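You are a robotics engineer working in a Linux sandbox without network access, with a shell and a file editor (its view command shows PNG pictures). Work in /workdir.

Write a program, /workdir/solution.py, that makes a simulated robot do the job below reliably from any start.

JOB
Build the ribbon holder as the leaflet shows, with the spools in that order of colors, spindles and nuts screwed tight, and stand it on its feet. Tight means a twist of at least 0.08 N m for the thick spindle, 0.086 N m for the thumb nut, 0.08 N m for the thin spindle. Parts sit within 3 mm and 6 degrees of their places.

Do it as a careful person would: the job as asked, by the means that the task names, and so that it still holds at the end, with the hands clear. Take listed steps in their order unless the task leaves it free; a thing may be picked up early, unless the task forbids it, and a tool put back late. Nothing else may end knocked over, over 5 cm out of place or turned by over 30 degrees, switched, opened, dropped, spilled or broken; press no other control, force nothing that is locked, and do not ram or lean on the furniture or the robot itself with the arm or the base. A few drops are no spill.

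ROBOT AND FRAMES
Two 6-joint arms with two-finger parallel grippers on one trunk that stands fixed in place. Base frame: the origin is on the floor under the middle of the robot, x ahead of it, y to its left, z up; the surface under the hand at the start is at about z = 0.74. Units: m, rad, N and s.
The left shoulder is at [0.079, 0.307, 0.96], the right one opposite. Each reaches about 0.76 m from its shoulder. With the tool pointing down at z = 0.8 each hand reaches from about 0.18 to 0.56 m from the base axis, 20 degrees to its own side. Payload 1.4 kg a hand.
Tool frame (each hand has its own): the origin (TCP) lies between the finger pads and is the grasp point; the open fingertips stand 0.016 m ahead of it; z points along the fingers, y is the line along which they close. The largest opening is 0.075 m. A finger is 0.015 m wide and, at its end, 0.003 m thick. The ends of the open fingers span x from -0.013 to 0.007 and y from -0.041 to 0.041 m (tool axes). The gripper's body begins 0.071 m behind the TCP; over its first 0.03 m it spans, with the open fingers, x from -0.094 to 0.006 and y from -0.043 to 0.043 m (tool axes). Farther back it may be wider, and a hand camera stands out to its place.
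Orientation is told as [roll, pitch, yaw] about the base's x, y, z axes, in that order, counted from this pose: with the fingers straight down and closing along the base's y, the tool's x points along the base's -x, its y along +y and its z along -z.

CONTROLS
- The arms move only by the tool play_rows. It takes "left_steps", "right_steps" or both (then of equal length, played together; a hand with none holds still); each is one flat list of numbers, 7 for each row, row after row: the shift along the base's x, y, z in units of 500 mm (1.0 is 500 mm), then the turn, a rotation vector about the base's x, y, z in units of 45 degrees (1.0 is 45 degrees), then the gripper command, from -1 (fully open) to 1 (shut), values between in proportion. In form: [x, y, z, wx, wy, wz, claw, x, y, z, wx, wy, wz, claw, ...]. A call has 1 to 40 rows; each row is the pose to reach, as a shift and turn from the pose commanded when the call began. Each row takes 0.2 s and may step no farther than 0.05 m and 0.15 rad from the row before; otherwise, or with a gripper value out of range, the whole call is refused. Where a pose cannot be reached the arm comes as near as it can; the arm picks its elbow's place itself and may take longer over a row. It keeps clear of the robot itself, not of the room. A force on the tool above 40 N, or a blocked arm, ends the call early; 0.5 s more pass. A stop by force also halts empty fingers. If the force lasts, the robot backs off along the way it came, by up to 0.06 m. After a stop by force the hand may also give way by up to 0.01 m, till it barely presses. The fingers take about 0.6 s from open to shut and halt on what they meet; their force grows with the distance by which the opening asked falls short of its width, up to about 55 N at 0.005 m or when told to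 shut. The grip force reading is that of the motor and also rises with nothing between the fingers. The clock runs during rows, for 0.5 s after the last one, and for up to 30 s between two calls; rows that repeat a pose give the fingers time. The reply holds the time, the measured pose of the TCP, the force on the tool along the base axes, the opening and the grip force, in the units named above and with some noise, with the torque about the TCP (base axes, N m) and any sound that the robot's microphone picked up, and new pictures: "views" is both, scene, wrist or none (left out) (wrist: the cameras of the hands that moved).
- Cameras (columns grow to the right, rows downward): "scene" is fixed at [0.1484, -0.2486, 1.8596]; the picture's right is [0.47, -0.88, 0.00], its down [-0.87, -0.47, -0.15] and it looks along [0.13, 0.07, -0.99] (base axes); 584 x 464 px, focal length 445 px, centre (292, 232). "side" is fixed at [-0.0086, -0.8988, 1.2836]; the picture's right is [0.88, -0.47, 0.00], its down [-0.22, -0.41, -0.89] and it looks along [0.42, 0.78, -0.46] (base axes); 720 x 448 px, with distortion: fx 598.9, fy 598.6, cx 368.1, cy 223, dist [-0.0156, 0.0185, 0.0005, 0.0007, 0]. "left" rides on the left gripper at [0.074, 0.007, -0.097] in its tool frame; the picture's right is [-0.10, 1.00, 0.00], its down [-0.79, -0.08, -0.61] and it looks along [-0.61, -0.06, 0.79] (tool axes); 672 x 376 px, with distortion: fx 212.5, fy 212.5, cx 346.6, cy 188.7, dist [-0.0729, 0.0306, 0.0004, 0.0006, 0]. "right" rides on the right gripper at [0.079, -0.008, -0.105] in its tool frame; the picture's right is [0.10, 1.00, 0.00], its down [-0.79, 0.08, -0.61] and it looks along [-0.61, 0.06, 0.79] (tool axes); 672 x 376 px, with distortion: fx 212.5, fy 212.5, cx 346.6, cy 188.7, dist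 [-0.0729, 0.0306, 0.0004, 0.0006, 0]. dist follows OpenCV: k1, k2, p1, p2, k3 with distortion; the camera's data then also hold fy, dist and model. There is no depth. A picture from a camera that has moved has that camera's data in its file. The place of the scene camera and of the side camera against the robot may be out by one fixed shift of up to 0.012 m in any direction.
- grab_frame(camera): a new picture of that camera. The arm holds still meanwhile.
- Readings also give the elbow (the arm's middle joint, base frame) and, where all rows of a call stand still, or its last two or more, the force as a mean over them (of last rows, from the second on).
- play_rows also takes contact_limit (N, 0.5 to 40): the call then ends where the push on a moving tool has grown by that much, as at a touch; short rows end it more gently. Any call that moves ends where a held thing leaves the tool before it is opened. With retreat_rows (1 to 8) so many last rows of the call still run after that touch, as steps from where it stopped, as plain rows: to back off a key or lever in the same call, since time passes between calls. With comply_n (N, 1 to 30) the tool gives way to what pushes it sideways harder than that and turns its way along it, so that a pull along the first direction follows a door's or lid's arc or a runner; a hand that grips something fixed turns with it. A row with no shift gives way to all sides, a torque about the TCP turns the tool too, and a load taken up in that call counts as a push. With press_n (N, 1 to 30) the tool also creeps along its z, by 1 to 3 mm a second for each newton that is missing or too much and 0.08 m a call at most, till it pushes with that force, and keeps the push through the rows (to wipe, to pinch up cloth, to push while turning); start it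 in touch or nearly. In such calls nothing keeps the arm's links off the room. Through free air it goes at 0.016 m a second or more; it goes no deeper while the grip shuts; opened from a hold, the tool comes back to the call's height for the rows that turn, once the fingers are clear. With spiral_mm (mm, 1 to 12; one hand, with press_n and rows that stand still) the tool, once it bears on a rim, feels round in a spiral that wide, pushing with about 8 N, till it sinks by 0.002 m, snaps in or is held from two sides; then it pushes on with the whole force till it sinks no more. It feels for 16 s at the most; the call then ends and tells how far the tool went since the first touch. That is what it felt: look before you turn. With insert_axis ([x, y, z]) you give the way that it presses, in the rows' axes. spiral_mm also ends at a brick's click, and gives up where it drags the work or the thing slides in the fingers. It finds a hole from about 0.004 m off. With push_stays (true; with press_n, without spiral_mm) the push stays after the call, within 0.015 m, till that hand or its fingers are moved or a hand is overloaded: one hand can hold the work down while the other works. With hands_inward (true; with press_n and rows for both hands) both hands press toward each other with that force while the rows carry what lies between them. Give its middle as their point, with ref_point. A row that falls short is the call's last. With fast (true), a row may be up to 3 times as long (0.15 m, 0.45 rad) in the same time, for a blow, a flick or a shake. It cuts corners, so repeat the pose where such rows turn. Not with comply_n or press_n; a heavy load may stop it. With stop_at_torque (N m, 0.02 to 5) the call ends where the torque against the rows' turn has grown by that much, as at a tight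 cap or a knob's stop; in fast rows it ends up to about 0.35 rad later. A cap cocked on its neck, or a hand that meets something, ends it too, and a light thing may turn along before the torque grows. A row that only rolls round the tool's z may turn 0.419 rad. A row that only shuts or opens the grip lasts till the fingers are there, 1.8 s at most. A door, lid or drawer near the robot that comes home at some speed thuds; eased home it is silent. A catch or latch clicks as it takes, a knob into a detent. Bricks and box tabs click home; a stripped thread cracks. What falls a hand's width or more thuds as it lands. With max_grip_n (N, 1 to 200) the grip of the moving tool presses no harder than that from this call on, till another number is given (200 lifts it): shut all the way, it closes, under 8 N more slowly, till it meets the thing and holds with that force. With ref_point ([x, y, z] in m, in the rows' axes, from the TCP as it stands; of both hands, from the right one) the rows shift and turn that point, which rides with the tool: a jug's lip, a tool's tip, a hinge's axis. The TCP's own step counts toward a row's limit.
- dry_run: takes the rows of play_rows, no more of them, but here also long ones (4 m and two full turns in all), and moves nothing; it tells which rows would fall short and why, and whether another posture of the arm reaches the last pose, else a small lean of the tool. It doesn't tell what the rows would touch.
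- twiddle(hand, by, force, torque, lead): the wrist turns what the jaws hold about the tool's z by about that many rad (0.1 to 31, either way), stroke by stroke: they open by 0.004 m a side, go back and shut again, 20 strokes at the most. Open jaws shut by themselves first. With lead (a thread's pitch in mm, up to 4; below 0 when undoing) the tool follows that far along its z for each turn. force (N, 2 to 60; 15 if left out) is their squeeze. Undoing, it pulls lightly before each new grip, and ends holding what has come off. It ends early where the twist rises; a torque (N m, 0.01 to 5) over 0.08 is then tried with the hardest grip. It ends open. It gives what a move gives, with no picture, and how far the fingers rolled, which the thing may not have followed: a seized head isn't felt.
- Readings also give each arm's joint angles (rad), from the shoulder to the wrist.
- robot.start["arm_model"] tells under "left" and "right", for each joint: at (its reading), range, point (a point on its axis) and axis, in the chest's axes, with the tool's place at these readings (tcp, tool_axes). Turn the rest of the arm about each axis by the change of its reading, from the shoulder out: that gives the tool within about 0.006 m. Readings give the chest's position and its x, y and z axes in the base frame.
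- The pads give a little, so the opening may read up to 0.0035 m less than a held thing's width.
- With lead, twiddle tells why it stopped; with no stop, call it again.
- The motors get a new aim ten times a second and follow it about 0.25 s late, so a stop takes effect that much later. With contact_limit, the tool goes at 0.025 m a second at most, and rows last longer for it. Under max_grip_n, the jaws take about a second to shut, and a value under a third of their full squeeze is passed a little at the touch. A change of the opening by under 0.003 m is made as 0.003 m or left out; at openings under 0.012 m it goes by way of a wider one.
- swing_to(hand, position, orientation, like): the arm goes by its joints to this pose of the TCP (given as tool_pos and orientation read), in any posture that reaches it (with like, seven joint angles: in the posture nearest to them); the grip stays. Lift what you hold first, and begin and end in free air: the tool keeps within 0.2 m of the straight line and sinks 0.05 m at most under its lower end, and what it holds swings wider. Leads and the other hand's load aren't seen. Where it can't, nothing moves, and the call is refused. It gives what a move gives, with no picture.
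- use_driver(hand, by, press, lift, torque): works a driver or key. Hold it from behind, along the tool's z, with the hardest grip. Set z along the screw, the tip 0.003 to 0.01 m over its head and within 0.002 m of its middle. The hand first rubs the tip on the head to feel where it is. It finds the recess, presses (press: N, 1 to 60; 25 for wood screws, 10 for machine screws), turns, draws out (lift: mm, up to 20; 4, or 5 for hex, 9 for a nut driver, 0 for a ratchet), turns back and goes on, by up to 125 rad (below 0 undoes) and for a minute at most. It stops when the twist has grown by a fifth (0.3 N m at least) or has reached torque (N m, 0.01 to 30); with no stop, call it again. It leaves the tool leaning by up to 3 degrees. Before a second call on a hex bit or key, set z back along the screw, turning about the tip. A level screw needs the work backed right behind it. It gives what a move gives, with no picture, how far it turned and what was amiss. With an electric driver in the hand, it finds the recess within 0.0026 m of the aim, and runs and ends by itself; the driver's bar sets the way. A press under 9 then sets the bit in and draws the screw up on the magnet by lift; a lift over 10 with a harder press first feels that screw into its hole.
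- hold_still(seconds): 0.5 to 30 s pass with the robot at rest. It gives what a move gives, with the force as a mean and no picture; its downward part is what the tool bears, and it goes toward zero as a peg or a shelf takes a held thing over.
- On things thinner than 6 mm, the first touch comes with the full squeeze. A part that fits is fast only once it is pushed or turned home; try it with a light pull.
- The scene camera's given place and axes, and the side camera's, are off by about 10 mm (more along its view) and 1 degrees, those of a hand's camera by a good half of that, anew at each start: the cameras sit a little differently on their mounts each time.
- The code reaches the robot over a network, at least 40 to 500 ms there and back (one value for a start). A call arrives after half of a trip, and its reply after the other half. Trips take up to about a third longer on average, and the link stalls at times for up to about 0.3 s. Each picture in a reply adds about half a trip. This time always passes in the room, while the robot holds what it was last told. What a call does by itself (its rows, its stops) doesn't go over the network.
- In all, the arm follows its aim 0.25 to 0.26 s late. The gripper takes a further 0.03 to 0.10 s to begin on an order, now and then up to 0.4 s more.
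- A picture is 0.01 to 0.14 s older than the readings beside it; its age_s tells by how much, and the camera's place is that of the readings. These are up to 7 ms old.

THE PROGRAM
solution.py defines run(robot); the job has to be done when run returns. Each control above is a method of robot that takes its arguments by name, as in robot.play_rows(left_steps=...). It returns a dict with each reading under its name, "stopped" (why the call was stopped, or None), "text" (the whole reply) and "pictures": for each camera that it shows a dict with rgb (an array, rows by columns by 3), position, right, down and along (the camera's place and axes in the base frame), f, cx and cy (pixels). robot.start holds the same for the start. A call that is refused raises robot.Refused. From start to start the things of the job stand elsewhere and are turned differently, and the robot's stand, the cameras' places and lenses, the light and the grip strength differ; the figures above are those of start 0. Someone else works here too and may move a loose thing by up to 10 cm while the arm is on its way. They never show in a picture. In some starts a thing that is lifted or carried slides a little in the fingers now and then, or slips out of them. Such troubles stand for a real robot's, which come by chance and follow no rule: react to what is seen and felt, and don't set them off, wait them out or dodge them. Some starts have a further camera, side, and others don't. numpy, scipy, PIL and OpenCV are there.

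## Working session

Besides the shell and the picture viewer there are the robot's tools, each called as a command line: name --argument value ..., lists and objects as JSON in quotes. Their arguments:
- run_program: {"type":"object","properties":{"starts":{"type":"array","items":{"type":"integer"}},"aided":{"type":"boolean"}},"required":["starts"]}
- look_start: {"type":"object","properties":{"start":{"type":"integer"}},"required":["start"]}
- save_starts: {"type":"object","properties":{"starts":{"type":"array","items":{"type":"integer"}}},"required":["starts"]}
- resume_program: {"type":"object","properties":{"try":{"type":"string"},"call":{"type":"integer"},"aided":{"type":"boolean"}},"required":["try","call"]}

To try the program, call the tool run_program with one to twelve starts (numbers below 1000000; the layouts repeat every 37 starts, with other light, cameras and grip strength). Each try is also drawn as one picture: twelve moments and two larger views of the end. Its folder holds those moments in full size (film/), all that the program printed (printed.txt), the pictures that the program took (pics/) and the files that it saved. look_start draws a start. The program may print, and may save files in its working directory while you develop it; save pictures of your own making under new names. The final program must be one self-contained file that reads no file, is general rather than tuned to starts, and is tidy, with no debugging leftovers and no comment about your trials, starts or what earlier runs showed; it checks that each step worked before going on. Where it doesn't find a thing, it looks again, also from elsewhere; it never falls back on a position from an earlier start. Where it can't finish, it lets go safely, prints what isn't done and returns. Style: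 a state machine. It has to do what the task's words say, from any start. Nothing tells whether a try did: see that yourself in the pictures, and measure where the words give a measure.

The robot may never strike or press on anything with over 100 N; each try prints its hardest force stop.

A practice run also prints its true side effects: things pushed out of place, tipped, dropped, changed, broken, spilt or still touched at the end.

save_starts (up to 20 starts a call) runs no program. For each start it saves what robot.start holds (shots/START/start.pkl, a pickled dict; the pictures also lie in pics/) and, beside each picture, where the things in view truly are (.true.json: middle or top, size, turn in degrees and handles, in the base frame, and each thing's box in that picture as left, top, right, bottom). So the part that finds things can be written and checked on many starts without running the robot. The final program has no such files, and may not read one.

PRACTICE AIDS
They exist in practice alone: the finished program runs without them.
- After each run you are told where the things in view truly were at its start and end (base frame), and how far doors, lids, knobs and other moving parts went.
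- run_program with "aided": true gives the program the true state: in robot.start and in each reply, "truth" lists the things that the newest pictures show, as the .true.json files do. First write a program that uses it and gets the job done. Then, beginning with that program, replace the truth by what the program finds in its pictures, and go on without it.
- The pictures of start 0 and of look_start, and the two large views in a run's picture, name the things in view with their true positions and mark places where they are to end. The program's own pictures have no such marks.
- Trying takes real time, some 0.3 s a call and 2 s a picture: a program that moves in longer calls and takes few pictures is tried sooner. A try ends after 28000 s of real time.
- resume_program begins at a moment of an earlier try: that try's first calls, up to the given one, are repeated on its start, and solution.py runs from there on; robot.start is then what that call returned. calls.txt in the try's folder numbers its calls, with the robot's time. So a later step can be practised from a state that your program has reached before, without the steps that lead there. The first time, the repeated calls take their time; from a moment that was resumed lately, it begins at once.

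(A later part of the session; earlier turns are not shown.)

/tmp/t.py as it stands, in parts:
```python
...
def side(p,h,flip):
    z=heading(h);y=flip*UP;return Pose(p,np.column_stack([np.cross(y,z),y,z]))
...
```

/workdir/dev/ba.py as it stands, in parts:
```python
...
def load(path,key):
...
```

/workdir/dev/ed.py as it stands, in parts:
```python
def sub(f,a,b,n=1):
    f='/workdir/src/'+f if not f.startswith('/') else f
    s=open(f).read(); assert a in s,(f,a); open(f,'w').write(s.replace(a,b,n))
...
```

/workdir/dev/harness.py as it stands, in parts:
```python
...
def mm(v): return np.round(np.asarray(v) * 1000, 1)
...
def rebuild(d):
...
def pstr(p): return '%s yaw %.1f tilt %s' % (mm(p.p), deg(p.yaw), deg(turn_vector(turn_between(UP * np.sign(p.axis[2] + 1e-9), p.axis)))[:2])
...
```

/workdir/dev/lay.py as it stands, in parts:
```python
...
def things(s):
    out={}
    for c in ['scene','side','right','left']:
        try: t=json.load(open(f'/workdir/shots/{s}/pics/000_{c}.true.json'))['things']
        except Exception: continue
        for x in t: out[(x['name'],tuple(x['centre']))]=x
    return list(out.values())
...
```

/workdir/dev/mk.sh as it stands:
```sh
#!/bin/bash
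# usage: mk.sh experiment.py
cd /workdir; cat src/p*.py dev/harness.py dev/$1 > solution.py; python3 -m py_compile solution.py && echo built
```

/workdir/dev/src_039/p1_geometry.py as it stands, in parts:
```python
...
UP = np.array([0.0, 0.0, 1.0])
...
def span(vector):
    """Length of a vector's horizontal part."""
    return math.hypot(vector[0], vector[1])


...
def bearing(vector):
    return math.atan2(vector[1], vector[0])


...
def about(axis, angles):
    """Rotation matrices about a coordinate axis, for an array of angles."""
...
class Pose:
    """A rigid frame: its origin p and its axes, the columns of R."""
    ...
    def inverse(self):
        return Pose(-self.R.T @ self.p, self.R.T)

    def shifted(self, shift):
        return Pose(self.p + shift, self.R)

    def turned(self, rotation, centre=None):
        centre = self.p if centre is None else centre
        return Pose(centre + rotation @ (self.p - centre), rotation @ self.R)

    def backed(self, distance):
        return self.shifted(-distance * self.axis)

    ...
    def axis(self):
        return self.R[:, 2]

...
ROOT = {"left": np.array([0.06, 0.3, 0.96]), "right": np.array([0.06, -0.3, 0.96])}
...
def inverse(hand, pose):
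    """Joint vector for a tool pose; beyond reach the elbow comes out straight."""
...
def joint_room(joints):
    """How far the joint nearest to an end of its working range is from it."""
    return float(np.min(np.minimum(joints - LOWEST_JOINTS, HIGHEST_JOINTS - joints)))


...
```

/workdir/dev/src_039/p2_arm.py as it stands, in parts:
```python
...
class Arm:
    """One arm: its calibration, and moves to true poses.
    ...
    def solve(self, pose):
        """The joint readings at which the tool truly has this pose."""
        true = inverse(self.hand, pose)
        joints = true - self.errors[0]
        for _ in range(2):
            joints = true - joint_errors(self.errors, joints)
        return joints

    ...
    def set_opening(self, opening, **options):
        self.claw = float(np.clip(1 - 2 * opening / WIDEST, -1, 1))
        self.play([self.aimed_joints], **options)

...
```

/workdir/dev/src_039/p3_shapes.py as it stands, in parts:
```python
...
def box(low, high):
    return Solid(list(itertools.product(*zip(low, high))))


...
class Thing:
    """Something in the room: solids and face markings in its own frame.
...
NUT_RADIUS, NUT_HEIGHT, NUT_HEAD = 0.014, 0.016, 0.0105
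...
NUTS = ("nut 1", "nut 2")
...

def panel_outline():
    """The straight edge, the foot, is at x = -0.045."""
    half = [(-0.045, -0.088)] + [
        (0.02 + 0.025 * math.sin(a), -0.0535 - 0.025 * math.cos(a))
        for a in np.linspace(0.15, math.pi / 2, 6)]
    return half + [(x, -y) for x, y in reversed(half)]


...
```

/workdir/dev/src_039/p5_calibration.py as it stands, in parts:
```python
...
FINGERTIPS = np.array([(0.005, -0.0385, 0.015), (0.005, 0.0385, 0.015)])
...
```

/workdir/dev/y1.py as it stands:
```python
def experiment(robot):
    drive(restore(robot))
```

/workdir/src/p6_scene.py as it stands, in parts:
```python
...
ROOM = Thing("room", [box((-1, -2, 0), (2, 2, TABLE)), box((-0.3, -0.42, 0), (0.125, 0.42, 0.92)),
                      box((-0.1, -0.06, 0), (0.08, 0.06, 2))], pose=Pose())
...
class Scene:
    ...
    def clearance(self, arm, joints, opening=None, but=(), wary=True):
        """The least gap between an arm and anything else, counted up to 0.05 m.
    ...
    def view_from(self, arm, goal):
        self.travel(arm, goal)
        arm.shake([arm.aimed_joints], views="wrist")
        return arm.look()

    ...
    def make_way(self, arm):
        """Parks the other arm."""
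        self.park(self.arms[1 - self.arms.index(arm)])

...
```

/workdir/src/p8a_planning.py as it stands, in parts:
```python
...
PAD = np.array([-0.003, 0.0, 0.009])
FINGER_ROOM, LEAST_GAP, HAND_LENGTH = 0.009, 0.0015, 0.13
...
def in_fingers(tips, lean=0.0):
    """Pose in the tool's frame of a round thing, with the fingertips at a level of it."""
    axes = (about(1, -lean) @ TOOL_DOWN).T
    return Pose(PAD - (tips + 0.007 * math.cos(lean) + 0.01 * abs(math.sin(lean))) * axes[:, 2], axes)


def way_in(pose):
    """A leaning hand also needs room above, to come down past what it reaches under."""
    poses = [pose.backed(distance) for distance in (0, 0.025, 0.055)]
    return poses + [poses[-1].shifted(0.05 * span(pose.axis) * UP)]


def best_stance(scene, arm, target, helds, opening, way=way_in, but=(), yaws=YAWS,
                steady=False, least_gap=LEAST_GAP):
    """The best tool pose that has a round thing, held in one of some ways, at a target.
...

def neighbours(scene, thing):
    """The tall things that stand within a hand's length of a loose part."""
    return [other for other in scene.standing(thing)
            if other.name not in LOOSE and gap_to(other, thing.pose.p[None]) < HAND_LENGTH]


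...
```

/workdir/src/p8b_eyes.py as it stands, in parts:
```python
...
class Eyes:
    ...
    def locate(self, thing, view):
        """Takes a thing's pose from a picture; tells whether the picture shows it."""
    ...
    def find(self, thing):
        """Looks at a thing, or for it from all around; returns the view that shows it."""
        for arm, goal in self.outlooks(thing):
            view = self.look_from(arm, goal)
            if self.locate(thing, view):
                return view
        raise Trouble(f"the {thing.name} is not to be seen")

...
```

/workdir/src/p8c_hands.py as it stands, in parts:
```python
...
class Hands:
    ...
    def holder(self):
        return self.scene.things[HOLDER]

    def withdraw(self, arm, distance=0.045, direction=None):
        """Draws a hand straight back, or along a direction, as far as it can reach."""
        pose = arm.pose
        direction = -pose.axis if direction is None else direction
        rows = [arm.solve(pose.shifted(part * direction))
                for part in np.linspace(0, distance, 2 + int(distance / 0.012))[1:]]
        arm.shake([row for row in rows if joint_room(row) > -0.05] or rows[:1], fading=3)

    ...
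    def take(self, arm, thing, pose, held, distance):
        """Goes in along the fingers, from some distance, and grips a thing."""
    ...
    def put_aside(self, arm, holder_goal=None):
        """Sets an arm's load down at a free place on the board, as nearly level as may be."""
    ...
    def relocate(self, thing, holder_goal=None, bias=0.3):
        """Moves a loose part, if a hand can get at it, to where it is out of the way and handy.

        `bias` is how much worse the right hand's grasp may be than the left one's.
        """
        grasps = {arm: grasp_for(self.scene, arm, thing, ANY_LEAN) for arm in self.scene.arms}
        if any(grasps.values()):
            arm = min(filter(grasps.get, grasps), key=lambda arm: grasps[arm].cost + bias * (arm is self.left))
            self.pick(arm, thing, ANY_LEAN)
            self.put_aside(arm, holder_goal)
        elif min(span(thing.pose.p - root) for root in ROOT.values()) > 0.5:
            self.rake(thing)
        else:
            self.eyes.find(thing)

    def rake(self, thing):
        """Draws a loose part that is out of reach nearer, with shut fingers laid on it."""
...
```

```bash
cd /workdir; cat src/p6_scene.py; cat dev/off.py; sed -n 1,200p dev/dry.py
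```

```text
# ---------------------------------------------------------------------------
# The scene, and ways through it
# ---------------------------------------------------------------------------

BOARD_HALF = np.array([0.19, 0.44])
RACK_X, RACK_Y, RACK_TOP = -0.125, {"thick": -0.26, "thin": -0.31, "rail": -0.36}, 0.014
ROOM = Thing("room", [box((-1, -2, 0), (2, 2, TABLE)), box((-0.3, -0.42, 0), (0.125, 0.42, 0.92)),
                      box((-0.1, -0.06, 0), (0.08, 0.06, 2))], pose=Pose())
# Within this space the robot may refuse a pose, to keep clear of itself.
NEAR_BODY = box((-0.3, -0.55, 0), (0.17, 0.55, 1.04))


def make_board(pose):
    """The board with its two racks and, behind it, the space of the leaflet."""
    outline = [BOARD_HALF * signs for signs in ((-1, -1), (1, -1), (1, 1), (-1, 1))]
    board = Thing("board", [Plate(outline, TABLE - BOARD, 0)], pose=pose)
    board.plain_solids = [
        box((-0.142, -0.385, 0), (-0.108, -0.235, RACK_TOP)),
        box((-0.012, -0.355, 0), (0.022, -0.245, 0.017)),
        Solid([(x, y, z) for y in (-0.5, 0.5)
               for x, z in ((0.205, -0.01), (0.36, 0.25), (0.36, 0.8), (0.6, 0.8), (0.6, -0.01))])]
    return board


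def arm_points(arm, joints, opening, laden=True):
    """Centres and radii of spheres that cover a hand, its load and its forearm."""
    joints = joints + joint_errors(arm.errors, joints)
    (_, elbow, wrist, hub, tcp), axes = chain(arm.hand, joints)
    tool = Pose(tcp, axes)
    skin = [hand_skin(opening)]
    if arm.load and laden:
        skin += [arm.held(solid.skin(0.01)) for solid in arm.load.all_solids]
    camera = arm.mount((0, 0, -0.008))
    groups = [(tool(np.vstack(skin)), 0.0), (tool([camera]), 0.024),
              (tool(np.linspace(camera, (-0.01, 0, -0.12), 4)), 0.015),
              (np.linspace(tool((-0.044, 0, -0.12)), hub, 2), 0.045),
              (np.array([hub, wrist, hub + 0.04 * unit(wrist - elbow)]), 0.05),
              (np.linspace(wrist, elbow, 5), 0.045)]
    return (np.vstack([points for points, _ in groups]),
            np.concatenate([np.full(len(points), radius) for points, radius in groups]))


class Scene:
    """What is known of the things on the table."""

    def __init__(self, arms):
        self.arms, self.things, self.board = arms, {}, None

    @property
    def racks(self):
        return Thing("racks", self.board.plain_solids, pose=self.board.pose)

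    def standing(self, *but):
        """The things that are neither in a hand nor excepted."""
        held = [arm.load for arm in self.arms]
        return [thing for thing in self.things.values() if thing not in but and thing not in held]

    def screens(self, thing):
        """All other things, which may hide one from a camera; the loads are where the hands are."""
        for arm in self.arms:
            if arm.load:
                arm.load.pose = arm.pose @ arm.held
        return [other for other in self.things.values() if other is not thing]

    def clearance(self, arm, joints, opening=None, but=(), wary=True):
        """The least gap between an arm and anything else, counted up to 0.05 m.

        A rod in its rack topples at a touch, so a `wary` arm counts it as thicker.
        """
        opening = arm.opening if opening is None else opening
        points, radii = arm_points(arm, joints, opening, arm.load not in but)
        gap = 0.05
        low, high = points.min(0) - 0.1, points.max(0) + 0.1
        if points[points[:, 2] < 0.97, 0].min(initial=1) < 0.27:
            # The robot judges by its readings how near it is to itself.
            as_read = forward(arm.hand, joints) @ arm.true_pose(joints).inverse()
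            berth = arm.berth + np.interp(points[:, 2], (0.775, 0.825), (0.002, 0.015))
            gap = min(gap, *((TRUNK.distance(each) - radii - berth).min() for each in (points, as_read(points))))
        fixtures = [ROOM, self.racks if self.board in but else self.board] if self.board else [ROOM]
        for thing in [fixture for fixture in fixtures if fixture not in but] + self.standing(*but):
            local = None
            for solid in thing.all_solids:
                middle = thing.pose(solid.middle)
                if np.linalg.norm(middle - middle.clip(low, high)) < solid.reach:
                    local = thing.pose.inverse()(points) if local is None else local
                    gap = min(gap, (solid.distance(local) - radii).min() - 0.01 * (wary and thing.name in RACK_Y))
        for other in self.arms:
            if other not in (arm, *but) and np.linalg.norm(other.pose.p - points[0]) < 0.5:
                theirs, sizes = arm_points(other, other.joints, other.opening)
                mine, theirs = (np.vstack([np.column_stack(both)[:-16:6], np.column_stack(both)[-16:]])
                                for both in ((points, radii), (theirs, sizes)))
                gaps = cdist(mine[:, :3], theirs[:, :3]) - mine[:, 3:] - theirs[:, 3]
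                gap = min(gap, gaps.min() - 0.005)
        return float(gap)

    def allows(self, arm, joints):
        points, radii = arm_points(arm, joints, WIDEST, False)
        return (NEAR_BODY.distance(points) > radii).all() or arm.is_allowed(joints)

    def route(self, arm, goal, but=()):
        """Stations of a clear way from where an arm is to some joint readings."""
        start = arm.aimed_joints
        ends = [(forward(arm.hand, end).p, self.clearance(arm, end, but=but)) for end in (start, goal)]

        def risk(first, second):
            """By how much a leg's gaps are less than wanted; near the ends, less is wanted."""
            shortfall = 0.0
            for joints in arm.rows_to(first, second, 0.02):
                place, gap = forward(arm.hand, joints).p, self.clearance(arm, joints, but=but)
                wanted = min(room - 0.003 + 0.15 * max(0, np.linalg.norm(place - end) - 0.03)
                             for end, room in ends)
                if gap < min(0.007, wanted):
                    return math.inf
                shortfall = max(shortfall, min(0.025, wanted) - gap)
            return shortfall

        def escapes(joints):
            pose = forward(arm.hand, joints)
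            raised = np.clip([inverse(arm.hand, pose.backed(back).shifted(rise * UP))
                              for back, rise in ((0, 0.04), (0, 0.09), (0, 0.15), (0.035, 0.02))],
                             LOWEST_JOINTS + 0.05, HIGHEST_JOINTS - 0.05)
            drawn_in = [np.array([joints[0], *(q + part * (RESTING - q))[1:4], *joints[4:]])
                        for q, part in ((raised[0], 0.4), (raised[1], 1.0))]
            return [joints, *raised, *drawn_in, drawn_in[1] * (1, 1, 1, 1, 0, 0)]

        nodes = escapes(start) + escapes(goal)[::-1]
        queue, done = [(0.0, [0], True)], set()
        while queue[0][0] < math.inf:
            cost, path, checked = heapq.heappop(queue)
            if path[-1] in done:
                continue
            if not checked:
                heapq.heappush(queue, (cost + 150 * risk(nodes[path[-2]], nodes[path[-1]]), path, True))
            elif path[-1] == len(nodes) - 1:
                return [nodes[index] for index in path[1:]]
            else:
                done.add(path[-1])
                for index, node in enumerate(nodes):
                    step = np.linalg.norm((node - nodes[path[-1]]) * (1, 1, 1, 0.6, 0.6, 0.3))
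                    heapq.heappush(queue, (cost + step + 0.05, path + [index], False))
        raise Trouble(f"there is no clear way for the {arm.hand} arm")

    def travel(self, arm, goal, but=()):
        """Takes an arm through free air to a pose or to joint readings."""
        joints = arm.solve(goal) if isinstance(goal, Pose) else goal
        arm.follow(self.route(arm, joints, but), 0.03 if arm.load else 0.04)

    def view_from(self, arm, goal):
        self.travel(arm, goal)
        arm.shake([arm.aimed_joints], views="wrist")
        return arm.look()

    def park(self, arm):
        parked = RESTING + (0.5 * np.sign(ROOT[arm.hand][1]), 0, 0, 0, 0, 0)
        if np.abs(arm.joints - parked).max() > 0.1:
            self.travel(arm, parked)

    def make_way(self, arm):
        """Parks the other arm."""
        self.park(self.arms[1 - self.arms.index(arm)])

    def on_board(self, points, margin=0.0):
        return (np.abs(self.board.pose.inverse()(points)[..., :2]) < BOARD_HALF - margin).all()
import os; os.environ['OPENBLAS_NUM_THREADS']='1'
import glob,pickle,time,sys
for f in sorted(glob.glob('/workdir/src/p*.py')): exec(compile(open(f).read(),f,'exec'))
_h=open("/workdir/dev/harness.py").read();exec(_h[:_h.index("def state(job")])
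from montage import montage
def readlog(path):
    f=open(path if path.endswith('pkl') else f'/workdir/runs/{path}/log.pkl','rb');L=[]
    while True:
        try: L.append(pickle.load(f))
        except (EOFError,pickle.UnpicklingError): return L
def base_of(run):
    l=open(f'/workdir/runs/{run}/notes.txt').readline().split()
    return (int(l[2]) if len(l)>2 else int(os.path.basename(l[1])[:4]),l[1]) if l and l[0]=='RESUMED' else (0,None)
_LOGS={}
def at(run,call,after=False):
    """job of the checkpoint before (or after) a call, and that call's view"""
    if run not in _LOGS: _LOGS.clear();_LOGS[run]=readlog(run)
    L=_LOGS[run];base,src=base_of(run);cks=([src] if src else [])+sorted(glob.glob(f'/workdir/runs/{run}/ck/*.pkl'))
    num=lambda c:int(os.path.basename(c)[:4]);before=[c for c in cks if num(c)<call]
    job=rebuild(pickle.load(open([c for c in cks if num(c)>=call][0] if after or not before else before[-1],'rb')))
    for n,k,r in L[:call-base+1]:
        if 'left_tool_pos' in r: job.link.reply=r
    V=[View(a,r['pictures'][a.hand]) for a in job.arms if a.hand in(r.get('pictures') or {})]
    for v in V: v.truth=r.get('truth')
    return job,(V[-1] if V else None)
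def draw(view,items,zoom=2,others=(),crop=None):
    im=cv2.resize((255*(view.rgb[...,::-1]/255.)**0.75).astype(np.uint8),None,fx=zoom,fy=zoom,interpolation=cv2.INTER_CUBIC);U=[]
    for th,pose in items:
        pts,n,s=view.outline(th,pose,[o for o in others if o is not th])
        if not len(pts): continue
        px=view.project(pts);off,st=view.edge_offsets(px,n,s,1.5)
        for u,o,w in zip(px,off,st):
            U.append(u);c=(0,255,0) if abs(o)<0.8 and w>4.9 else (255,120,0) if w<=4.9 else (0,0,255)
            cv2.circle(im,tuple(np.round(((u+0.5)*zoom-0.5)*16).astype(int)),16,c,-1,cv2.LINE_AA,4)
    if crop and U:
        c=((np.min(U,0)+np.max(U,0))/2*zoom).astype(int);im=np.pad(im,((crop,crop),(crop,crop),(0,0)))[c[1]+crop//2:c[1]+crop//2+crop,c[0]+crop//2:c[0]+crop//2+crop]
    return im
def plot(series,w=430,h=330):
    im=np.full((h,w,3),255,np.uint8);X=np.concatenate([s[0] for s in series]);Y=np.concatenate([s[1] for s in series])
    f=lambda x,y:(int(30+(x-X.min())/np.ptp(X)*(w-40)),int(h-15-(y-Y.min())/np.ptp(Y)*(h-35)))
    for (x,y),c in zip(series,[(255,0,0),(0,0,255),(150,150,150),(0,160,0)]):
        P=[f(a,b) for a,b in zip(x,y)]
        for a,b in zip(P,P[1:]): cv2.line(im,a,b,c,1);cv2.circle(im,b,2,c,-1)
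    cv2.putText(im,'x %.1f..%.1f y %.1f..%.1f'%(X.min(),X.max(),Y.min(),Y.max()),(40,14),0,0.45,(0,0,0),1);return im
# kinematic dry run of the whole job on the true layouts
import os,sys; os.environ['OPENBLAS_NUM_THREADS']='1'
import types,glob,pickle,time,traceback
for f in sorted(glob.glob('/workdir/src/p*.py')): exec(compile(open(f).read(),f,'exec'))
import lay
np.set_printoptions(suppress=True, linewidth=200, precision=3)
HAND=np.vstack([PALM.corners,FINGER+(0,0.03,0),FINGER*(1,-1,1)-(0,0.03,0)])
class Fake:
    class Refused(Exception): pass
    def __init__(s):
        s.cmd={h:forward(h,RESTING+(0.5*np.sign(ROOT[h][1]),0,0,0,0,0)) for h in ROOT};s.w={h:0.075 for h in ROOT};s.t=0;s.n=0;s.want=0;s.pics=0;s.strokes=0;s.worst=9;s.body=9
        s.start=s.reply();s.start['pictures']={}
        for h in ROOT:
            a=np.array([-0.61,0,0.79]);a/=np.linalg.norm(a);r=np.array([0,1.,0]);c=s.cmd[h]@Pose((0.083,-0.005,-0.1),np.column_stack([r,np.cross(a,r),a]))
            s.start['pictures'][h]=dict(position=c.p,right=c.R[:,0],down=c.R[:,1],along=c.R[:,2])
    def reply(s,stopped=None):
        r=dict(stopped=stopped,text='',time_s=s.t)
        for h,p in s.cmd.items(): r.update({h+'_tool_pos':p.p,h+'_orientation':Rotation.from_matrix(p.R@TOOL_DOWN.T).as_euler('xyz'),h+'_gripper_width':s.w[h],h+'_wrist_force':np.zeros(3),h+'_moment':np.zeros(3)})
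        return r
    def dry_run(s,**k):
        h=list(k)[0].split('_')[0];r=np.reshape(k[h+'_steps'],(-1,7))[-1];b=s.cmd[h];q=Pose(b.p+r[:3]*0.5,turn(r[3:6]*np.pi/4)@b.R);hub=q(-HUB_TO_TCP);cam=q((0.083,0,-0.1));s.n+=1
        return dict(text='last pose' if hub[0]<np.interp(hub[2],(0.97,1.0),(0.228,0.205)) or (cam[0]<0.14 and cam[2]>0.9) else '')
    def play_rows(s,fast=False,**k):
        stopped=None
        for h in ROOT:
            if h+'_steps' in k:
                rows=np.reshape(k[h+'_steps'],(-1,7));b=p=s.cmd[h]
                if len(rows)>40: raise RuntimeError('too many rows %d'%len(rows))
                if 'stop_at_torque' in k:
                    s.strokes+=1
                    if s.strokes>2: rows=rows[:3];stopped='the twist grew'
                for r in rows:
                    q=Pose(b.p+r[:3]*0.5,turn(r[3:6]*np.pi/4)@b.R);m=3 if fast else 1
                    d=np.linalg.norm(q.p-p.p),np.linalg.norm(turn_vector(q.R@p.R.T))
                    if d[0]>0.05*m or d[1]>0.15*m: raise RuntimeError('row too long %s'%(d,))
                    s.worst=min(s.worst,joint_room(inverse(h,q)));p=q
                    if q.p[0]<0.3: s.body=min(s.body,TRUNK.distance(q(HAND)).min())
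                s.cmd[h]=p;s.w[h]=s.want if r[6]>0.99 else (1-r[6])/2*0.075;s.t+=0.2*len(rows)+0.8
        s.n+=1;s.pics+='views' in k
        return s.reply(stopped)
Hands.feel_rim=lambda s,t,d:t
_g=Arm.grip
def grip(s,t,f): s.link.robot.want=t.width;_g(s,t,f)
Arm.grip=grip;Arm.look=lambda s:types.SimpleNamespace(camera=s.pose@s.mount)
Eyes.locate=lambda s,t,v:True;Eyes.gauge=lambda *a:None;Eyes.height_over=lambda s,t,h,*a:s.find(h) and 0.0;Eyes.lift_of_holder=lambda *a:0.01;Eyes.watch=lambda s,a,v:a.pose@a.held;Eyes.refine=lambda *a:True;fit=lambda t,v,p,*a,**k:(p,1,50);mm=lambda v:np.round(np.asarray(v)*1000);log=lambda *a:0;pstr=str
exec(open('/workdir/dev/dry_more.py').read())
EV=[]
def note(cls,name,fn):
    old=getattr(cls,name)
    def new(s,*a,**k): o=old(s,*a,**k);EV.append(fn(s,*a));return o
    setattr(cls,name,new)
note(Hands,'put_aside',lambda s,a,*k:a.hand[0].upper())
note(Job,'make_room',lambda s:'ROOM');note(Hands,'drag',lambda s,a,t,g,*k:'drag-%s(%.2f,%.2f)'%(t.name[:3],*g.p[:2]));note(Hands,'lead',lambda s,a,t,g,*k:a.hand[0]+'-lead(%.2f,%.2f,%d)'%(*g.p[:2],np.degrees(g.yaw)))
def one(st):
    T=lay.things(55 if st==18 else st);g=lambda n:[t for t in T if t['name']==n];b=(g('ribbon holder project board') or [dict(centre=np.array(g('threaded end panel')[0]['centre'])+0.015*heading(np.radians(g('threaded end panel')[0]['yaw']+90)),yaw=g('threaded end panel')[0]['yaw'])])[0];rob=Fake();job=Job(rob);rng=np.random.default_rng(st)
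    for a in job.arms: a.errors=np.zeros((3,6));a.errors[0]=rng.normal(0,0.02,6)
    B=Pose((*b['centre'][:2],BOARD),about(2,np.radians(b['yaw']+90)));job.scene.board=make_board(B)
    th=[make_panel(HOLDER,B@Pose((-0.015,0,PANEL))),make_panel('plain panel',B@RACKED)]+[make_rod(n,B@Pose((RACK_X,y,RACK_TOP))) for n,y in RACK_Y.items()]
    def pose(t,h):
        c=np.array(t['centre']);loc=B.inverse()(c);k=np.argmin(BOARD_HALF-abs(loc[:2]));out=np.eye(3)[k]*np.sign(loc[k])
        R=turn(np.cross(UP,B.R@out)*np.radians(t.get('tilt',0))*SIGN);R=about(2,bearing(R[:,2]))@about(1,angle_between(R[:,2],UP));return Pose(c+R[:,2]*h/2+(XOFF,0,0),R)
    for kind,size in(('broad ribbon spool',BROAD),('narrow ribbon spool',NARROW)):
        names=[n for n in SPOOLS if SPOOLS[n][1] is size];rng.shuffle(names)
        th+=[make_spool(n,size,pose(t,size[4])) for n,t in zip(names,g(kind))]
    th+=[make_nut(n,pose(t,0.016)) for n,t in zip(NUTS,g('thumb nut'))]
    job.things.update({t.name:t for t in th});job.to_do=[n for n in ORDER if n in job.things];job.state='place_holder';EV.clear();t0=time.process_time();err=''
    try:
        while job.state not in('done',STOP):
            if job.state=='take_part': rob.strokes=0
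            job.state=getattr(job,job.state)()
    except Exception as e:
        err='FAIL %s %s %r'%(job.state,job.to_do[:1],e)
        if V: traceback.print_exc()
    print(st,'t %d calls %d pics %d cpu %d room %.2f body %.3f'%(rob.t,rob.n,rob.pics,time.process_time()-t0,rob.worst,rob.body),''.join(e if len(e)==1 else ' '+e+' ' for e in EV),err,flush=True)
    return job
SIGN=float(os.environ.get('SIGN',1));XOFF=float(os.environ.get('XOFF',0));STOP=os.environ.get('STOP','');V=len(sys.argv)==2
if __name__=='__main__':
    for st in [int(a) for a in sys.argv[1:]] or lay.STARTS: one(st)
```

```bash
cd /workdir/dev; cat ed.py; cat > e1.py <<'EOF'
from ed import *
sub('p3_shapes', '''def panel_outline():''', '''def make_wheel(nut):
    """A nut that stands on its rim, as a thing to be gripped by its faces; the origin is on top of the rim."""
    half = np.array([NUT_RADIUS, NUT_HEIGHT / 2, NUT_RADIUS])
    pose = Pose(nut.pose((0, 0, -half[1])) + NUT_RADIUS * UP, about(2, bearing(nut.pose.axis) - math.pi / 2))
    wheel = Thing("nut", [box(-half - NUT_RADIUS * UP, half - NUT_RADIUS * UP)], pose=pose)
    wheel.height, wheel.width, wheel.tips = 2 * NUT_RADIUS, NUT_HEIGHT, -NUT_RADIUS
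    return wheel


def panel_outline():''')
sub('p8a_planning', '''def neighbours(scene, thing):''', '''def pinch_for(scene, arm, nut):
    """How an arm can take a nut on its rim by the faces, if it can; the hand may lean to the side."""
    wheel = make_wheel(nut)
    for rise in (0, 0.002, 0.004, 0.006) if abs(nut.pose.axis[2]) < 0.3 else ():
        helds = [in_fingers(wheel.tips + rise).turned(about(0, lean), FINGERTIPS.mean(0))
                 for lean in np.arange(-0.65, 0.66, 0.065)]
        stance = best_stance(scene, arm, wheel.pose, helds, wheel.width + 2 * FINGER_ROOM,
                             but=[nut], yaws=(0, math.pi))
        if stance:
            return stance
    return None


def neighbours(scene, thing):''')
EOF
grep -n "FINGERTIPS" ../src/*.py | head; sed -n 1,110p ../src/p1_geometry.py
```

```text
def sub(f,a,b,n=1):
    f='/workdir/src/'+f if not f.startswith('/') else f
    s=open(f).read(); assert a in s,(f,a); open(f,'w').write(s.replace(a,b,n))
def between(f,a,b,new):
    f='/workdir/src/'+f if not f.startswith('/') else f
    s=open(f).read(); i=s.index(a); j=s.index(b,i+1) if b else len(s); open(f,'w').write(s[:i]+new+s[j:])
../src/p5_calibration.py:6:FINGERTIPS = np.array([(0.005, -0.0385, 0.015), (0.005, 0.0385, 0.015)])
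../src/p5_calibration.py:17:    for column, row in view.project(view.tool(FINGERTIPS)).round().astype(int):
../src/p5_calibration.py:78:            rows.append(np.pad(800 * (unit(mount.inverse()(FINGERTIPS)) - tips), ((0, 0), (0, 1))))
../src/p8b_eyes.py:128:            if (arm.true_pose(joints)(FINGERTIPS)[:, 2].min() > lowest
"""Builds the ribbon holder of the leaflet with two arms and their hand cameras.

The arms' readings are some degrees off, so the program first calibrates each
arm from its own pictures of the spools. Every part is then located again
just before it is handled, measured in the fingers, and checked once it is in
place. The steps of the job are the states of the machine in class Job.
"""

import collections
import functools
import heapq
import itertools
import math

import cv2
import numpy as np
from scipy.spatial import ConvexHull
from scipy.spatial.distance import cdist
from scipy.spatial.transform import Rotation

# ---------------------------------------------------------------------------
# Geometry
# ---------------------------------------------------------------------------

UP = np.array([0.0, 0.0, 1.0])
TOOL_DOWN = np.diag([-1.0, 1.0, -1.0])


class Trouble(Exception):
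    """A step did not come out as it should."""


def unit(vector):
    vector = np.asarray(vector, float)
    return vector / (np.linalg.norm(vector, axis=-1, keepdims=True) + 1e-12)


def span(vector):
    """Length of a vector's horizontal part."""
    return math.hypot(vector[0], vector[1])


def wrap(angle):
    return (angle + math.pi) % (2 * math.pi) - math.pi


def heading(angle):
    return np.array([math.cos(angle), math.sin(angle), 0.0])


def bearing(vector):
    return math.atan2(vector[1], vector[0])


def angle_between(first, second):
    return math.acos(float(np.clip(unit(first) @ unit(second), -1, 1)))


def turn(vector):
    """Rotation matrix of a rotation vector."""
    return cv2.Rodrigues(np.asarray(vector, float))[0]


def turn_vector(matrix):
    return Rotation.from_matrix(matrix).as_rotvec()


def turn_between(first, second):
    """The least rotation that takes one direction to another."""
    return turn(unit(np.cross(first, second)) * angle_between(first, second))


def about(axis, angles):
    """Rotation matrices about a coordinate axis, for an array of angles."""
    angles = np.asarray(angles, float)
    i, j = (axis + 1) % 3, (axis + 2) % 3
    out = np.zeros(angles.shape + (3, 3))
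    out[..., axis, axis] = 1
    out[..., i, i] = out[..., j, j] = np.cos(angles)
    out[..., j, i] = np.sin(angles)
    out[..., i, j] = -out[..., j, i]
    return out


class Pose:
    """A rigid frame: its origin p and its axes, the columns of R."""

    def __init__(self, p=(0, 0, 0), R=None):
        self.p = np.array(p, float)
        self.R = np.eye(3) if R is None else np.array(R, float)

    def __call__(self, points):
        return np.asarray(points, float) @ self.R.T + self.p

    def __matmul__(self, other):
        return Pose(self(other.p), self.R @ other.R)

    def inverse(self):
        return Pose(-self.R.T @ self.p, self.R.T)

    def shifted(self, shift):
        return Pose(self.p + shift, self.R)

    def turned(self, rotation, centre=None):
        centre = self.p if centre is None else centre
        return Pose(centre + rotation @ (self.p - centre), rotation @ self.R)

    def backed(self, distance):
        return self.shifted(-distance * self.axis)
```

```bash
cd /workdir/dev; cat > e1.py <<'EOF'
from ed import *
sub('p3_shapes.py', '''def panel_outline():''', '''def make_wheel(nut):
    """A nut that stands on its rim, as a thing to be gripped by its faces; the origin is on top of the rim."""
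    half = np.array([NUT_RADIUS, NUT_HEIGHT / 2, NUT_RADIUS])
    pose = Pose(nut.pose((0, 0, -half[1])) + NUT_RADIUS * UP, about(2, bearing(nut.pose.axis) - math.pi / 2))
    wheel = Thing("nut", [box(-half - NUT_RADIUS * UP, half - NUT_RADIUS * UP)], pose=pose)
    wheel.height, wheel.width, wheel.tips = 2 * NUT_RADIUS, NUT_HEIGHT, -NUT_RADIUS
    return wheel


def panel_outline():''')
sub('p8a_planning.py', '''def neighbours(scene, thing):''', '''def pinch_for(scene, arm, thing):
    """How an arm can take a nut on its rim by its faces, if it can; the hand may lean to the side."""
    if thing.name in NUTS and abs(thing.pose.axis[2]) < 0.3:
        wheel = make_wheel(thing)
        for rise in (0, 0.002, 0.004, 0.006):
            helds = [in_fingers(wheel.tips + rise).turned(about(0, lean), PAD + (0, 0, 0.007))
                     for lean in np.linspace(-0.65, 0.65, 21)]
            stance = best_stance(scene, arm, wheel.pose, helds, wheel.width + 2 * FINGER_ROOM,
                                 but=[thing], yaws=(0, math.pi))
            if stance:
                return stance
    return None


def neighbours(scene, thing):''')
sub('p8c_hands.py', '''        elif min(span(thing.pose.p - root) for root in ROOT.values()) > 0.5:
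            self.rake(thing)
        else:
            self.eyes.find(thing)
''', '''        elif any(pinch_for(self.scene, arm, thing) for arm in self.scene.arms):
            self.pinch_out(thing)
        elif min(span(thing.pose.p - root) for root in ROOT.values()) > 0.5:
            self.rake(thing)
        else:
            self.eyes.find(thing)

    def pinch_out(self, nut):
        """Sets a nut that stands on its rim in the open, by a grip on its faces."""
        arm = self.right if pinch_for(self.scene, self.right, nut) else self.left
        self.scene.make_way(arm)
        arm.set_opening(NUT_HEIGHT + 2 * FINGER_ROOM)
        above = pinch_for(self.scene, arm, nut).pose.backed(0.055)
        seen = self.eyes.locate(nut, self.scene.view_from(arm, above))
        grasp, wheel = pinch_for(self.scene, arm, nut), make_wheel(nut)
        if seen and grasp and span(grasp.pose.backed(0.055).p - above.p) < 0.025:
            self.take(arm, wheel, grasp.pose, in_fingers(wheel.tips), 0.055)
            self.withdraw(arm, 0.03)
            start = wheel.pose
            self.put_aside(arm)
            nut.pose = nut.pose.shifted(wheel.pose.p - start.p)
        self.eyes.find(nut)
''')
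EOF
python3 e1.py; cat > t.py <<'EOF'
from off import *
import pickle
ck=sorted(glob.glob('/workdir/runs/038_start24/ck/*.pkl'));print([os.path.basename(c)[:22] for c in ck[-12:]])
c=[c for c in ck if os.path.basename(c).startswith('0344')];print(c)
job=rebuild(pickle.load(open(c[-1],'rb')))
Arm.is_allowed=lambda s,j:True
for n in NUTS: print(n,pstr(job.things[n].pose),job.things[n].pose.axis)
print(pstr(job.holder.pose),job.to_do)
for n in NUTS:
  for a in job.arms:
    t=time.time();g=pinch_for(job.scene,a,job.things[n]);print(n,a.hand,g and (g.cost,pstr(g.pose),mm(g.held.p),g.held.axis),time.time()-t)
EOF
python3 t.py
```

```text
['0921_take_part_02664.4', '0942_recover_02749.5_0', '0944_place_holder_0275', '0944_take_part_02754.7', '0965_recover_02848.6_0', '0967_place_holder_0285', '0967_take_part_02853.8', '0988_recover_02956.5_0', '0990_place_holder_0296', '0990_take_part_02961.8', '1011_recover_03073.5_0', '1015_done_03082.8_0.32']
['/workdir/runs/038_start24/ck/0344_place_holder_00884.4_0.279_0.442.pkl', '/workdir/runs/038_start24/ck/0344_take_part_00884.4_0.279_0.442.pkl']
nut 1 [525. 111. 765.] yaw 0.0 tilt [0. 0.] [0. 0. 1.]
nut 2 [ 202.7 -179.5  754. ] yaw 3.8 tilt [-7.4 89.4] [0.9965 0.0829 0.0059]
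[285.9  11.3 762.1] yaw -5.8 tilt [0.1 0.8] ['pink', 'orange', 'teal', 'blue', 'purple', 'red', 'yellow', 'green', 'plain panel', 'nut 1', 'nut 2']
nut 1 left None 1.2636184692382812e-05
nut 1 right None 6.9141387939453125e-06
nut 2 left None 0.07914924621582031
nut 2 right None 0.692119836807251
```

```bash
cd /workdir/dev; cat >> t.py <<'EOF'
nut=job.things['nut 2'];arm=job.right;sc=job.scene
print('board',pstr(sc.board.pose),mm(sc.board.pose.inverse()(nut.pose.p)))
for label,pose in (('as fit',nut.pose),('true',Pose((0.197-0.008,-0.185,0.754),about(2,math.pi+0.08)@about(1,math.pi/2)))):
  nut.pose=pose;wheel=make_wheel(nut);print(label,pstr(wheel.pose))
  for rise in (0,0.004,0.006):
    for lean in np.linspace(-0.65,0.65,11):
      for yaw in (0,math.pi):
        held=in_fingers(wheel.tips+rise).turned(about(0,lean),PAD+(0,0,0.007));p=wheel.pose@Pose(R=about(2,yaw))@held.inverse()
        if p.axis[0]>0: continue
        S=np.array([arm.solve(s) for s in way_in(p)])
        print(rise,round(lean,2),round(yaw,1),'room %.2f'%joint_room(S),[mm(sc.clearance(arm,j,0.034,[nut,*sc.arms])) for j in S],[mm(sc.clearance(arm,j,0.034,[nut,sc.board,ROOM,*sc.arms])) for j in S[:1]])
EOF
python3 t.py | tail -n +8
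```

```text
nut 2 left None 0.05762910842895508
nut 2 right None 0.5536394119262695
board [393.2 101.5 747.6] yaw 1.9 tilt [-0.   1.3] [-199.9 -274.5    2.1]
as fit [ 194.7 -180.2  768. ] yaw -85.2 tilt [0. 0.]
0 -0.65 0 room 0.16 [np.float64(-3.4), np.float64(9.2), np.float64(20.0), np.float64(26.3)] [np.float64(5.3)]
0 -0.52 0 room 0.20 [np.float64(-2.8), np.float64(13.1), np.float64(21.6), np.float64(18.3)] [np.float64(3.1)]
0 -0.39 0 room 0.16 [np.float64(-1.2), np.float64(7.9), np.float64(13.1), np.float64(10.2)] [np.float64(1.1)]
0 -0.26 0 room 0.11 [np.float64(-11.6), np.float64(-4.8), np.float64(3.8), np.float64(2.3)] [np.float64(-11.6)]
0 -0.13 0 room 0.02 [np.float64(-23.7), np.float64(-12.1), np.float64(-7.0), np.float64(-6.7)] [np.float64(-23.7)]
0 0.0 0 room -0.10 [np.float64(-35.1), np.float64(-25.0), np.float64(-20.6), np.float64(-20.6)] [np.float64(-35.1)]
0 0.0 3.1 room 0.09 [np.float64(-39.7), np.float64(-27.3), np.float64(-20.8), np.float64(-20.8)] [np.float64(-39.7)]
0 0.13 3.1 room 0.19 [np.float64(-28.3), np.float64(-16.1), np.float64(-8.0), np.float64(-7.5)] [np.float64(-28.3)]
0 0.26 3.1 room 0.29 [np.float64(-16.4), np.float64(-9.1), np.float64(5.9), np.float64(4.3)] [np.float64(-16.4)]
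0 0.39 3.1 room 0.40 [np.float64(-4.1), np.float64(5.4), np.float64(14.4), np.float64(11.8)] [np.float64(-4.1)]
0 0.52 3.1 room 0.28 [np.float64(-2.9), np.float64(14.3), np.float64(23.0), np.float64(19.6)] [np.float64(4.9)]
0 0.65 3.1 room 0.15 [np.float64(-2.8), np.float64(10.3), np.float64(20.6), np.float64(27.4)] [np.float64(6.7)]
0.004 -0.65 0 room 0.15 [np.float64(-1.6), np.float64(8.9), np.float64(20.0), np.float64(26.3)] [np.float64(5.3)]
0.004 -0.52 0 room 0.20 [np.float64(-0.1), np.float64(12.1), np.float64(20.5), np.float64(18.3)] [np.float64(3.2)]
0.004 -0.39 0 room 0.16 [np.float64(-1.2), np.float64(6.9), np.float64(12.3), np.float64(10.3)] [np.float64(1.1)]
0.004 -0.26 0 room 0.11 [np.float64(-11.5), np.float64(-3.2), np.float64(3.3), np.float64(2.4)] [np.float64(-11.5)]
0.004 -0.13 0 room 0.02 [np.float64(-23.7), np.float64(-11.7), np.float64(-6.8), np.float64(-6.5)] [np.float64(-23.7)]
0.004 0.0 0 room -0.10 [np.float64(-35.0), np.float64(-24.3), np.float64(-19.3), np.float64(-19.3)] [np.float64(-35.0)]
0.004 0.0 3.1 room 0.09 [np.float64(-38.1), np.float64(-25.4), np.float64(-19.7), np.float64(-19.7)] [np.float64(-38.1)]
0.004 0.13 3.1 room 0.19 [np.float64(-28.3), np.float64(-16.1), np.float64(-7.5), np.float64(-7.3)] [np.float64(-28.3)]
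0.004 0.26 3.1 room 0.30 [np.float64(-16.4), np.float64(-5.1), np.float64(5.1), np.float64(4.3)] [np.float64(-16.4)]
0.004 0.39 3.1 room 0.40 [np.float64(-4.1), np.float64(5.4), np.float64(13.4), np.float64(11.9)] [np.float64(-4.1)]
0.004 0.52 3.1 room 0.27 [np.float64(-0.1), np.float64(13.7), np.float64(21.9), np.float64(19.6)] [np.float64(4.9)]
0.004 0.65 3.1 room 0.14 [np.float64(-1.6), np.float64(13.8), np.float64(24.6), np.float64(27.4)] [np.float64(6.8)]
0.006 -0.65 0 room 0.14 [np.float64(0.4), np.float64(8.7), np.float64(20.0), np.float64(26.3)] [np.float64(5.4)]
0.006 -0.52 0 room 0.20 [np.float64(-0.0), np.float64(11.6), np.float64(20.0), np.float64(18.3)] [np.float64(3.2)]
0.006 -0.39 0 room 0.16 [np.float64(0.7), np.float64(6.6), np.float64(11.8), np.float64(10.3)] [np.float64(1.1)]
0.006 -0.26 0 room 0.11 [np.float64(-11.5), np.float64(-3.1), np.float64(3.3), np.float64(2.4)] [np.float64(-11.5)]
0.006 -0.13 0 room 0.02 [np.float64(-23.6), np.float64(-11.7), np.float64(-6.8), np.float64(-6.4)] [np.float64(-23.6)]
0.006 0.0 0 room -0.09 [np.float64(-35.0), np.float64(-23.6), np.float64(-19.3), np.float64(-19.3)] [np.float64(-35.0)]
0.006 0.0 3.1 room 0.10 [np.float64(-36.9), np.float64(-25.4), np.float64(-19.7), np.float64(-19.7)] [np.float64(-36.9)]
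0.006 0.13 3.1 room 0.19 [np.float64(-28.3), np.float64(-16.1), np.float64(-7.5), np.float64(-6.7)] [np.float64(-28.3)]
0.006 0.26 3.1 room 0.30 [np.float64(-16.4), np.float64(-3.1), np.float64(4.5), np.float64(4.3)] [np.float64(-16.4)]
0.006 0.39 3.1 room 0.39 [np.float64(-4.1), np.float64(5.4), np.float64(12.9), np.float64(11.9)] [np.float64(-4.1)]
0.006 0.52 3.1 room 0.26 [np.float64(-0.0), np.float64(13.2), np.float64(21.4), np.float64(19.6)] [np.float64(4.9)]
0.006 0.65 3.1 room 0.13 [np.float64(0.4), np.float64(13.7), np.float64(26.6), np.float64(27.4)] [np.float64(6.8)]
true [ 197.  -184.4  768. ] yaw 94.6 tilt [0. 0.]
0 -0.65 3.1 room 0.16 [np.float64(-3.5), np.float64(7.0), np.float64(20.7), np.float64(28.5)] [np.float64(7.5)]
0 -0.52 3.1 room 0.21 [np.float64(-2.8), np.float64(14.3), np.float64(23.7), np.float64(20.4)] [np.float64(5.3)]
0 -0.39 3.1 room 0.17 [np.float64(-3.4), np.float64(10.1), np.float64(15.2), np.float64(12.4)] [np.float64(3.2)]
0 -0.26 3.1 room 0.13 [np.float64(-9.5), np.float64(-2.7), np.float64(6.0), np.float64(4.4)] [np.float64(-9.5)]
0 -0.13 3.1 room 0.02 [np.float64(-21.6), np.float64(-12.1), np.float64(-4.9), np.float64(-4.6)] [np.float64(-21.6)]
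0 0.0 0 room 0.08 [np.float64(-37.2), np.float64(-26.0), np.float64(-19.1), np.float64(-19.1)] [np.float64(-37.2)]
0 0.0 3.1 room -0.10 [np.float64(-33.0), np.float64(-22.9), np.float64(-18.5), np.float64(-18.5)] [np.float64(-33.0)]
0 0.13 0 room 0.18 [np.float64(-25.8), np.float64(-13.5), np.float64(-5.6), np.float64(-5.1)] [np.float64(-25.8)]
0 0.26 0 room 0.29 [np.float64(-13.9), np.float64(-7.5), np.float64(8.0), np.float64(6.4)] [np.float64(-13.9)]
0 0.39 0 room 0.40 [np.float64(-3.4), np.float64(7.9), np.float64(16.6), np.float64(14.0)] [np.float64(-1.6)]
0 0.52 0 room 0.28 [np.float64(-2.8), np.float64(14.3), np.float64(25.1), np.float64(21.7)] [np.float64(7.0)]
0 0.65 0 room 0.15 [np.float64(-3.4), np.float64(10.4), np.float64(20.7), np.float64(29.5)] [np.float64(8.9)]
0.004 -0.65 3.1 room 0.15 [np.float64(-1.5), np.float64(6.7), np.float64(24.1), np.float64(28.5)] [np.float64(7.5)]
0.004 -0.52 3.1 room 0.21 [np.float64(-2.2), np.float64(14.3), np.float64(22.7), np.float64(20.4)] [np.float64(5.3)]
0.004 -0.39 3.1 room 0.17 [np.float64(-1.3), np.float64(9.1), np.float64(14.5), np.float64(12.4)] [np.float64(3.3)]
0.004 -0.26 3.1 room 0.13 [np.float64(-9.4), np.float64(-2.6), np.float64(5.4), np.float64(4.5)] [np.float64(-9.4)]
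0.004 -0.13 3.1 room 0.02 [np.float64(-21.6), np.float64(-9.6), np.float64(-4.6), np.float64(-4.6)] [np.float64(-21.6)]
0.004 0.0 0 room 0.09 [np.float64(-37.2), np.float64(-24.1), np.float64(-17.3), np.float64(-17.3)] [np.float64(-37.2)]
0.004 0.0 3.1 room -0.10 [np.float64(-32.9), np.float64(-22.5), np.float64(-17.2), np.float64(-17.2)] [np.float64(-32.9)]
0.004 0.13 0 room 0.19 [np.float64(-25.8), np.float64(-13.5), np.float64(-5.3), np.float64(-5.1)] [np.float64(-25.8)]
0.004 0.26 0 room 0.29 [np.float64(-13.9), np.float64(-5.1), np.float64(7.2), np.float64(6.4)] [np.float64(-13.9)]
0.004 0.39 0 room 0.40 [np.float64(-1.6), np.float64(7.9), np.float64(15.5), np.float64(14.0)] [np.float64(-1.6)]
0.004 0.52 0 room 0.27 [np.float64(-2.2), np.float64(15.8), np.float64(24.1), np.float64(21.7)] [np.float64(7.0)]
0.004 0.65 0 room 0.13 [np.float64(-1.6), np.float64(11.3), np.float64(24.7), np.float64(29.5)] [np.float64(8.9)]
0.006 -0.65 3.1 room 0.14 [np.float64(-0.7), np.float64(6.5), np.float64(24.1), np.float64(28.5)] [np.float64(7.5)]
0.006 -0.52 3.1 room 0.21 [np.float64(-1.6), np.float64(13.8), np.float64(22.2), np.float64(20.5)] [np.float64(5.4)]
0.006 -0.39 3.1 room 0.17 [np.float64(0.7), np.float64(8.7), np.float64(14.0), np.float64(12.4)] [np.float64(3.3)]
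0.006 -0.26 3.1 room 0.13 [np.float64(-9.4), np.float64(-1.1), np.float64(5.5), np.float64(4.5)] [np.float64(-9.4)]
0.006 -0.13 3.1 room 0.02 [np.float64(-21.5), np.float64(-9.6), np.float64(-4.6), np.float64(-4.3)] [np.float64(-21.5)]
0.006 0.0 0 room 0.09 [np.float64(-36.0), np.float64(-22.9), np.float64(-17.3), np.float64(-17.3)] [np.float64(-36.0)]
0.006 0.0 3.1 room -0.09 [np.float64(-32.9), np.float64(-22.2), np.float64(-17.1), np.float64(-17.1)] [np.float64(-32.9)]
0.006 0.13 0 room 0.19 [np.float64(-25.8), np.float64(-13.5), np.float64(-5.1), np.float64(-5.1)] [np.float64(-25.8)]
0.006 0.26 0 room 0.29 [np.float64(-13.9), np.float64(-3.1), np.float64(6.7), np.float64(6.4)] [np.float64(-13.9)]
0.006 0.39 0 room 0.39 [np.float64(-1.6), np.float64(7.9), np.float64(15.0), np.float64(14.0)] [np.float64(-1.6)]
0.006 0.52 0 room 0.26 [np.float64(-1.6), np.float64(15.3), np.float64(23.5), np.float64(21.7)] [np.float64(7.0)]
0.006 0.65 0 room 0.13 [np.float64(-0.7), np.float64(11.3), np.float64(26.7), np.float64(29.5)] [np.float64(8.9)]
```

```bash
cd /workdir/dev; cat > e1.py <<'EOF'
from ed import *
sub('p3_shapes.py', '''    wheel.height, wheel.width, wheel.tips = 2 * NUT_RADIUS, NUT_HEIGHT, -NUT_RADIUS
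''', '''    # The fingers may close on the boss or on the head alone.
    wheel.height, wheel.width, wheel.tips = 2 * NUT_RADIUS, NUT_HEAD + 0.002, -NUT_RADIUS
''')
sub('p8a_planning.py', '''                                 but=[thing], yaws=(0, math.pi))''', '''                                 but=[thing], yaws=(0, math.pi), least_gap=0.0)''')
sub('p8c_hands.py', '''        arm.set_opening(NUT_HEIGHT + 2 * FINGER_ROOM)
        above =''', '''        arm.set_opening(make_wheel(nut).width + 2 * FINGER_ROOM)
        above =''')
EOF
python3 e1.py; cat > t.py <<'EOF'
from off import *
import pickle
c=glob.glob('/workdir/runs/038_start24/ck/0344_take*.pkl')
job=rebuild(pickle.load(open(c[-1],'rb')))
Arm.is_allowed=lambda s,j:True
nut=job.things['nut 2'];arm=job.right;sc=job.scene
for label,pose in (('as fit',nut.pose),('true',Pose((0.197-0.008,-0.185,0.754),about(2,math.pi+0.08)@about(1,math.pi/2)))):
  for dx in (-0.003,0,0.003):
    nut.pose=pose.shifted((dx,0,0));g=pinch_for(sc,arm,nut);print(label,dx,g and (round(g.cost,2),pstr(g.pose),mm(g.pose((-0.003,0,0.016)))))
EOF
python3 t.py; STOP= timeout 500 python3 dry.py 24 4 2>&1 | tail; cat dry_more.py
```

```text
as fit -0.003 (np.float64(0.64), '[ 199.9 -182.5  767.9] yaw -85.2 tilt [-2.5 29.7]', array([ 191.7, -180.2,  754. ]))
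as fit 0 (np.float64(0.61), '[ 200.5 -176.7  768.8] yaw 94.8 tilt [-1.9 22.3]', array([ 194.7, -180.2,  754. ]))
as fit 0.003 (np.float64(0.51), '[ 204.5 -176.6  774.4] yaw 94.8 tilt [-2.2 26. ]', array([ 197.7, -180.2,  760. ]))
true -0.003 (np.float64(0.63), '[ 199.8 -180.9  768.8] yaw 94.6 tilt [-1.8 22.3]', array([ 194. , -184.4,  754. ]))
true 0 (np.float64(0.54), '[ 203.7 -180.8  774.4] yaw 94.6 tilt [-2.1 26. ]', array([ 197. , -184.4,  760. ]))
true 0.003 (np.float64(0.46), '[ 206.7 -180.8  774.4] yaw 94.6 tilt [-2.1 26. ]', array([ 200. , -184.4,  760. ]))
24 t 1419 calls 609 pics 85 cpu 199 room -0.02 body -0.003  drag-thr(0.26,-0.03) LRLLLLLL r-lead(0.38,0.11,-82)  r-lead(0.28,-0.01,-99) RRL r-lead(0.38,0.11,-81)  
4 t 1461 calls 573 pics 85 cpu 170 room 0.00 body 0.021 RR drag-thr(0.33,-0.08) LLLLLLL r-lead(0.44,0.10,-90) L r-lead(0.30,-0.01,-124) R r-lead(0.39,0.11,-82)  
_route=Scene.route
def route(s,arm,goal,but=()):
    try: return _route(s,arm,goal,but)
    except Trouble:
        st=arm.aimed_joints
        EV.append('\n   ROUTE %s %s %s c%.3f -> %s %s c%.3f load %s\n'%(arm.hand,st,forward(arm.hand,st).p,s.clearance(arm,st,but=but),goal,forward(arm.hand,goal).p,s.clearance(arm,goal,but=but),arm.load and arm.load.name));raise
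Scene.route=route
```

```bash
cd /workdir/dev && ./mk.sh y1.py && rm -rf src_040 && cp -r ../src src_040
```

```text
built
```

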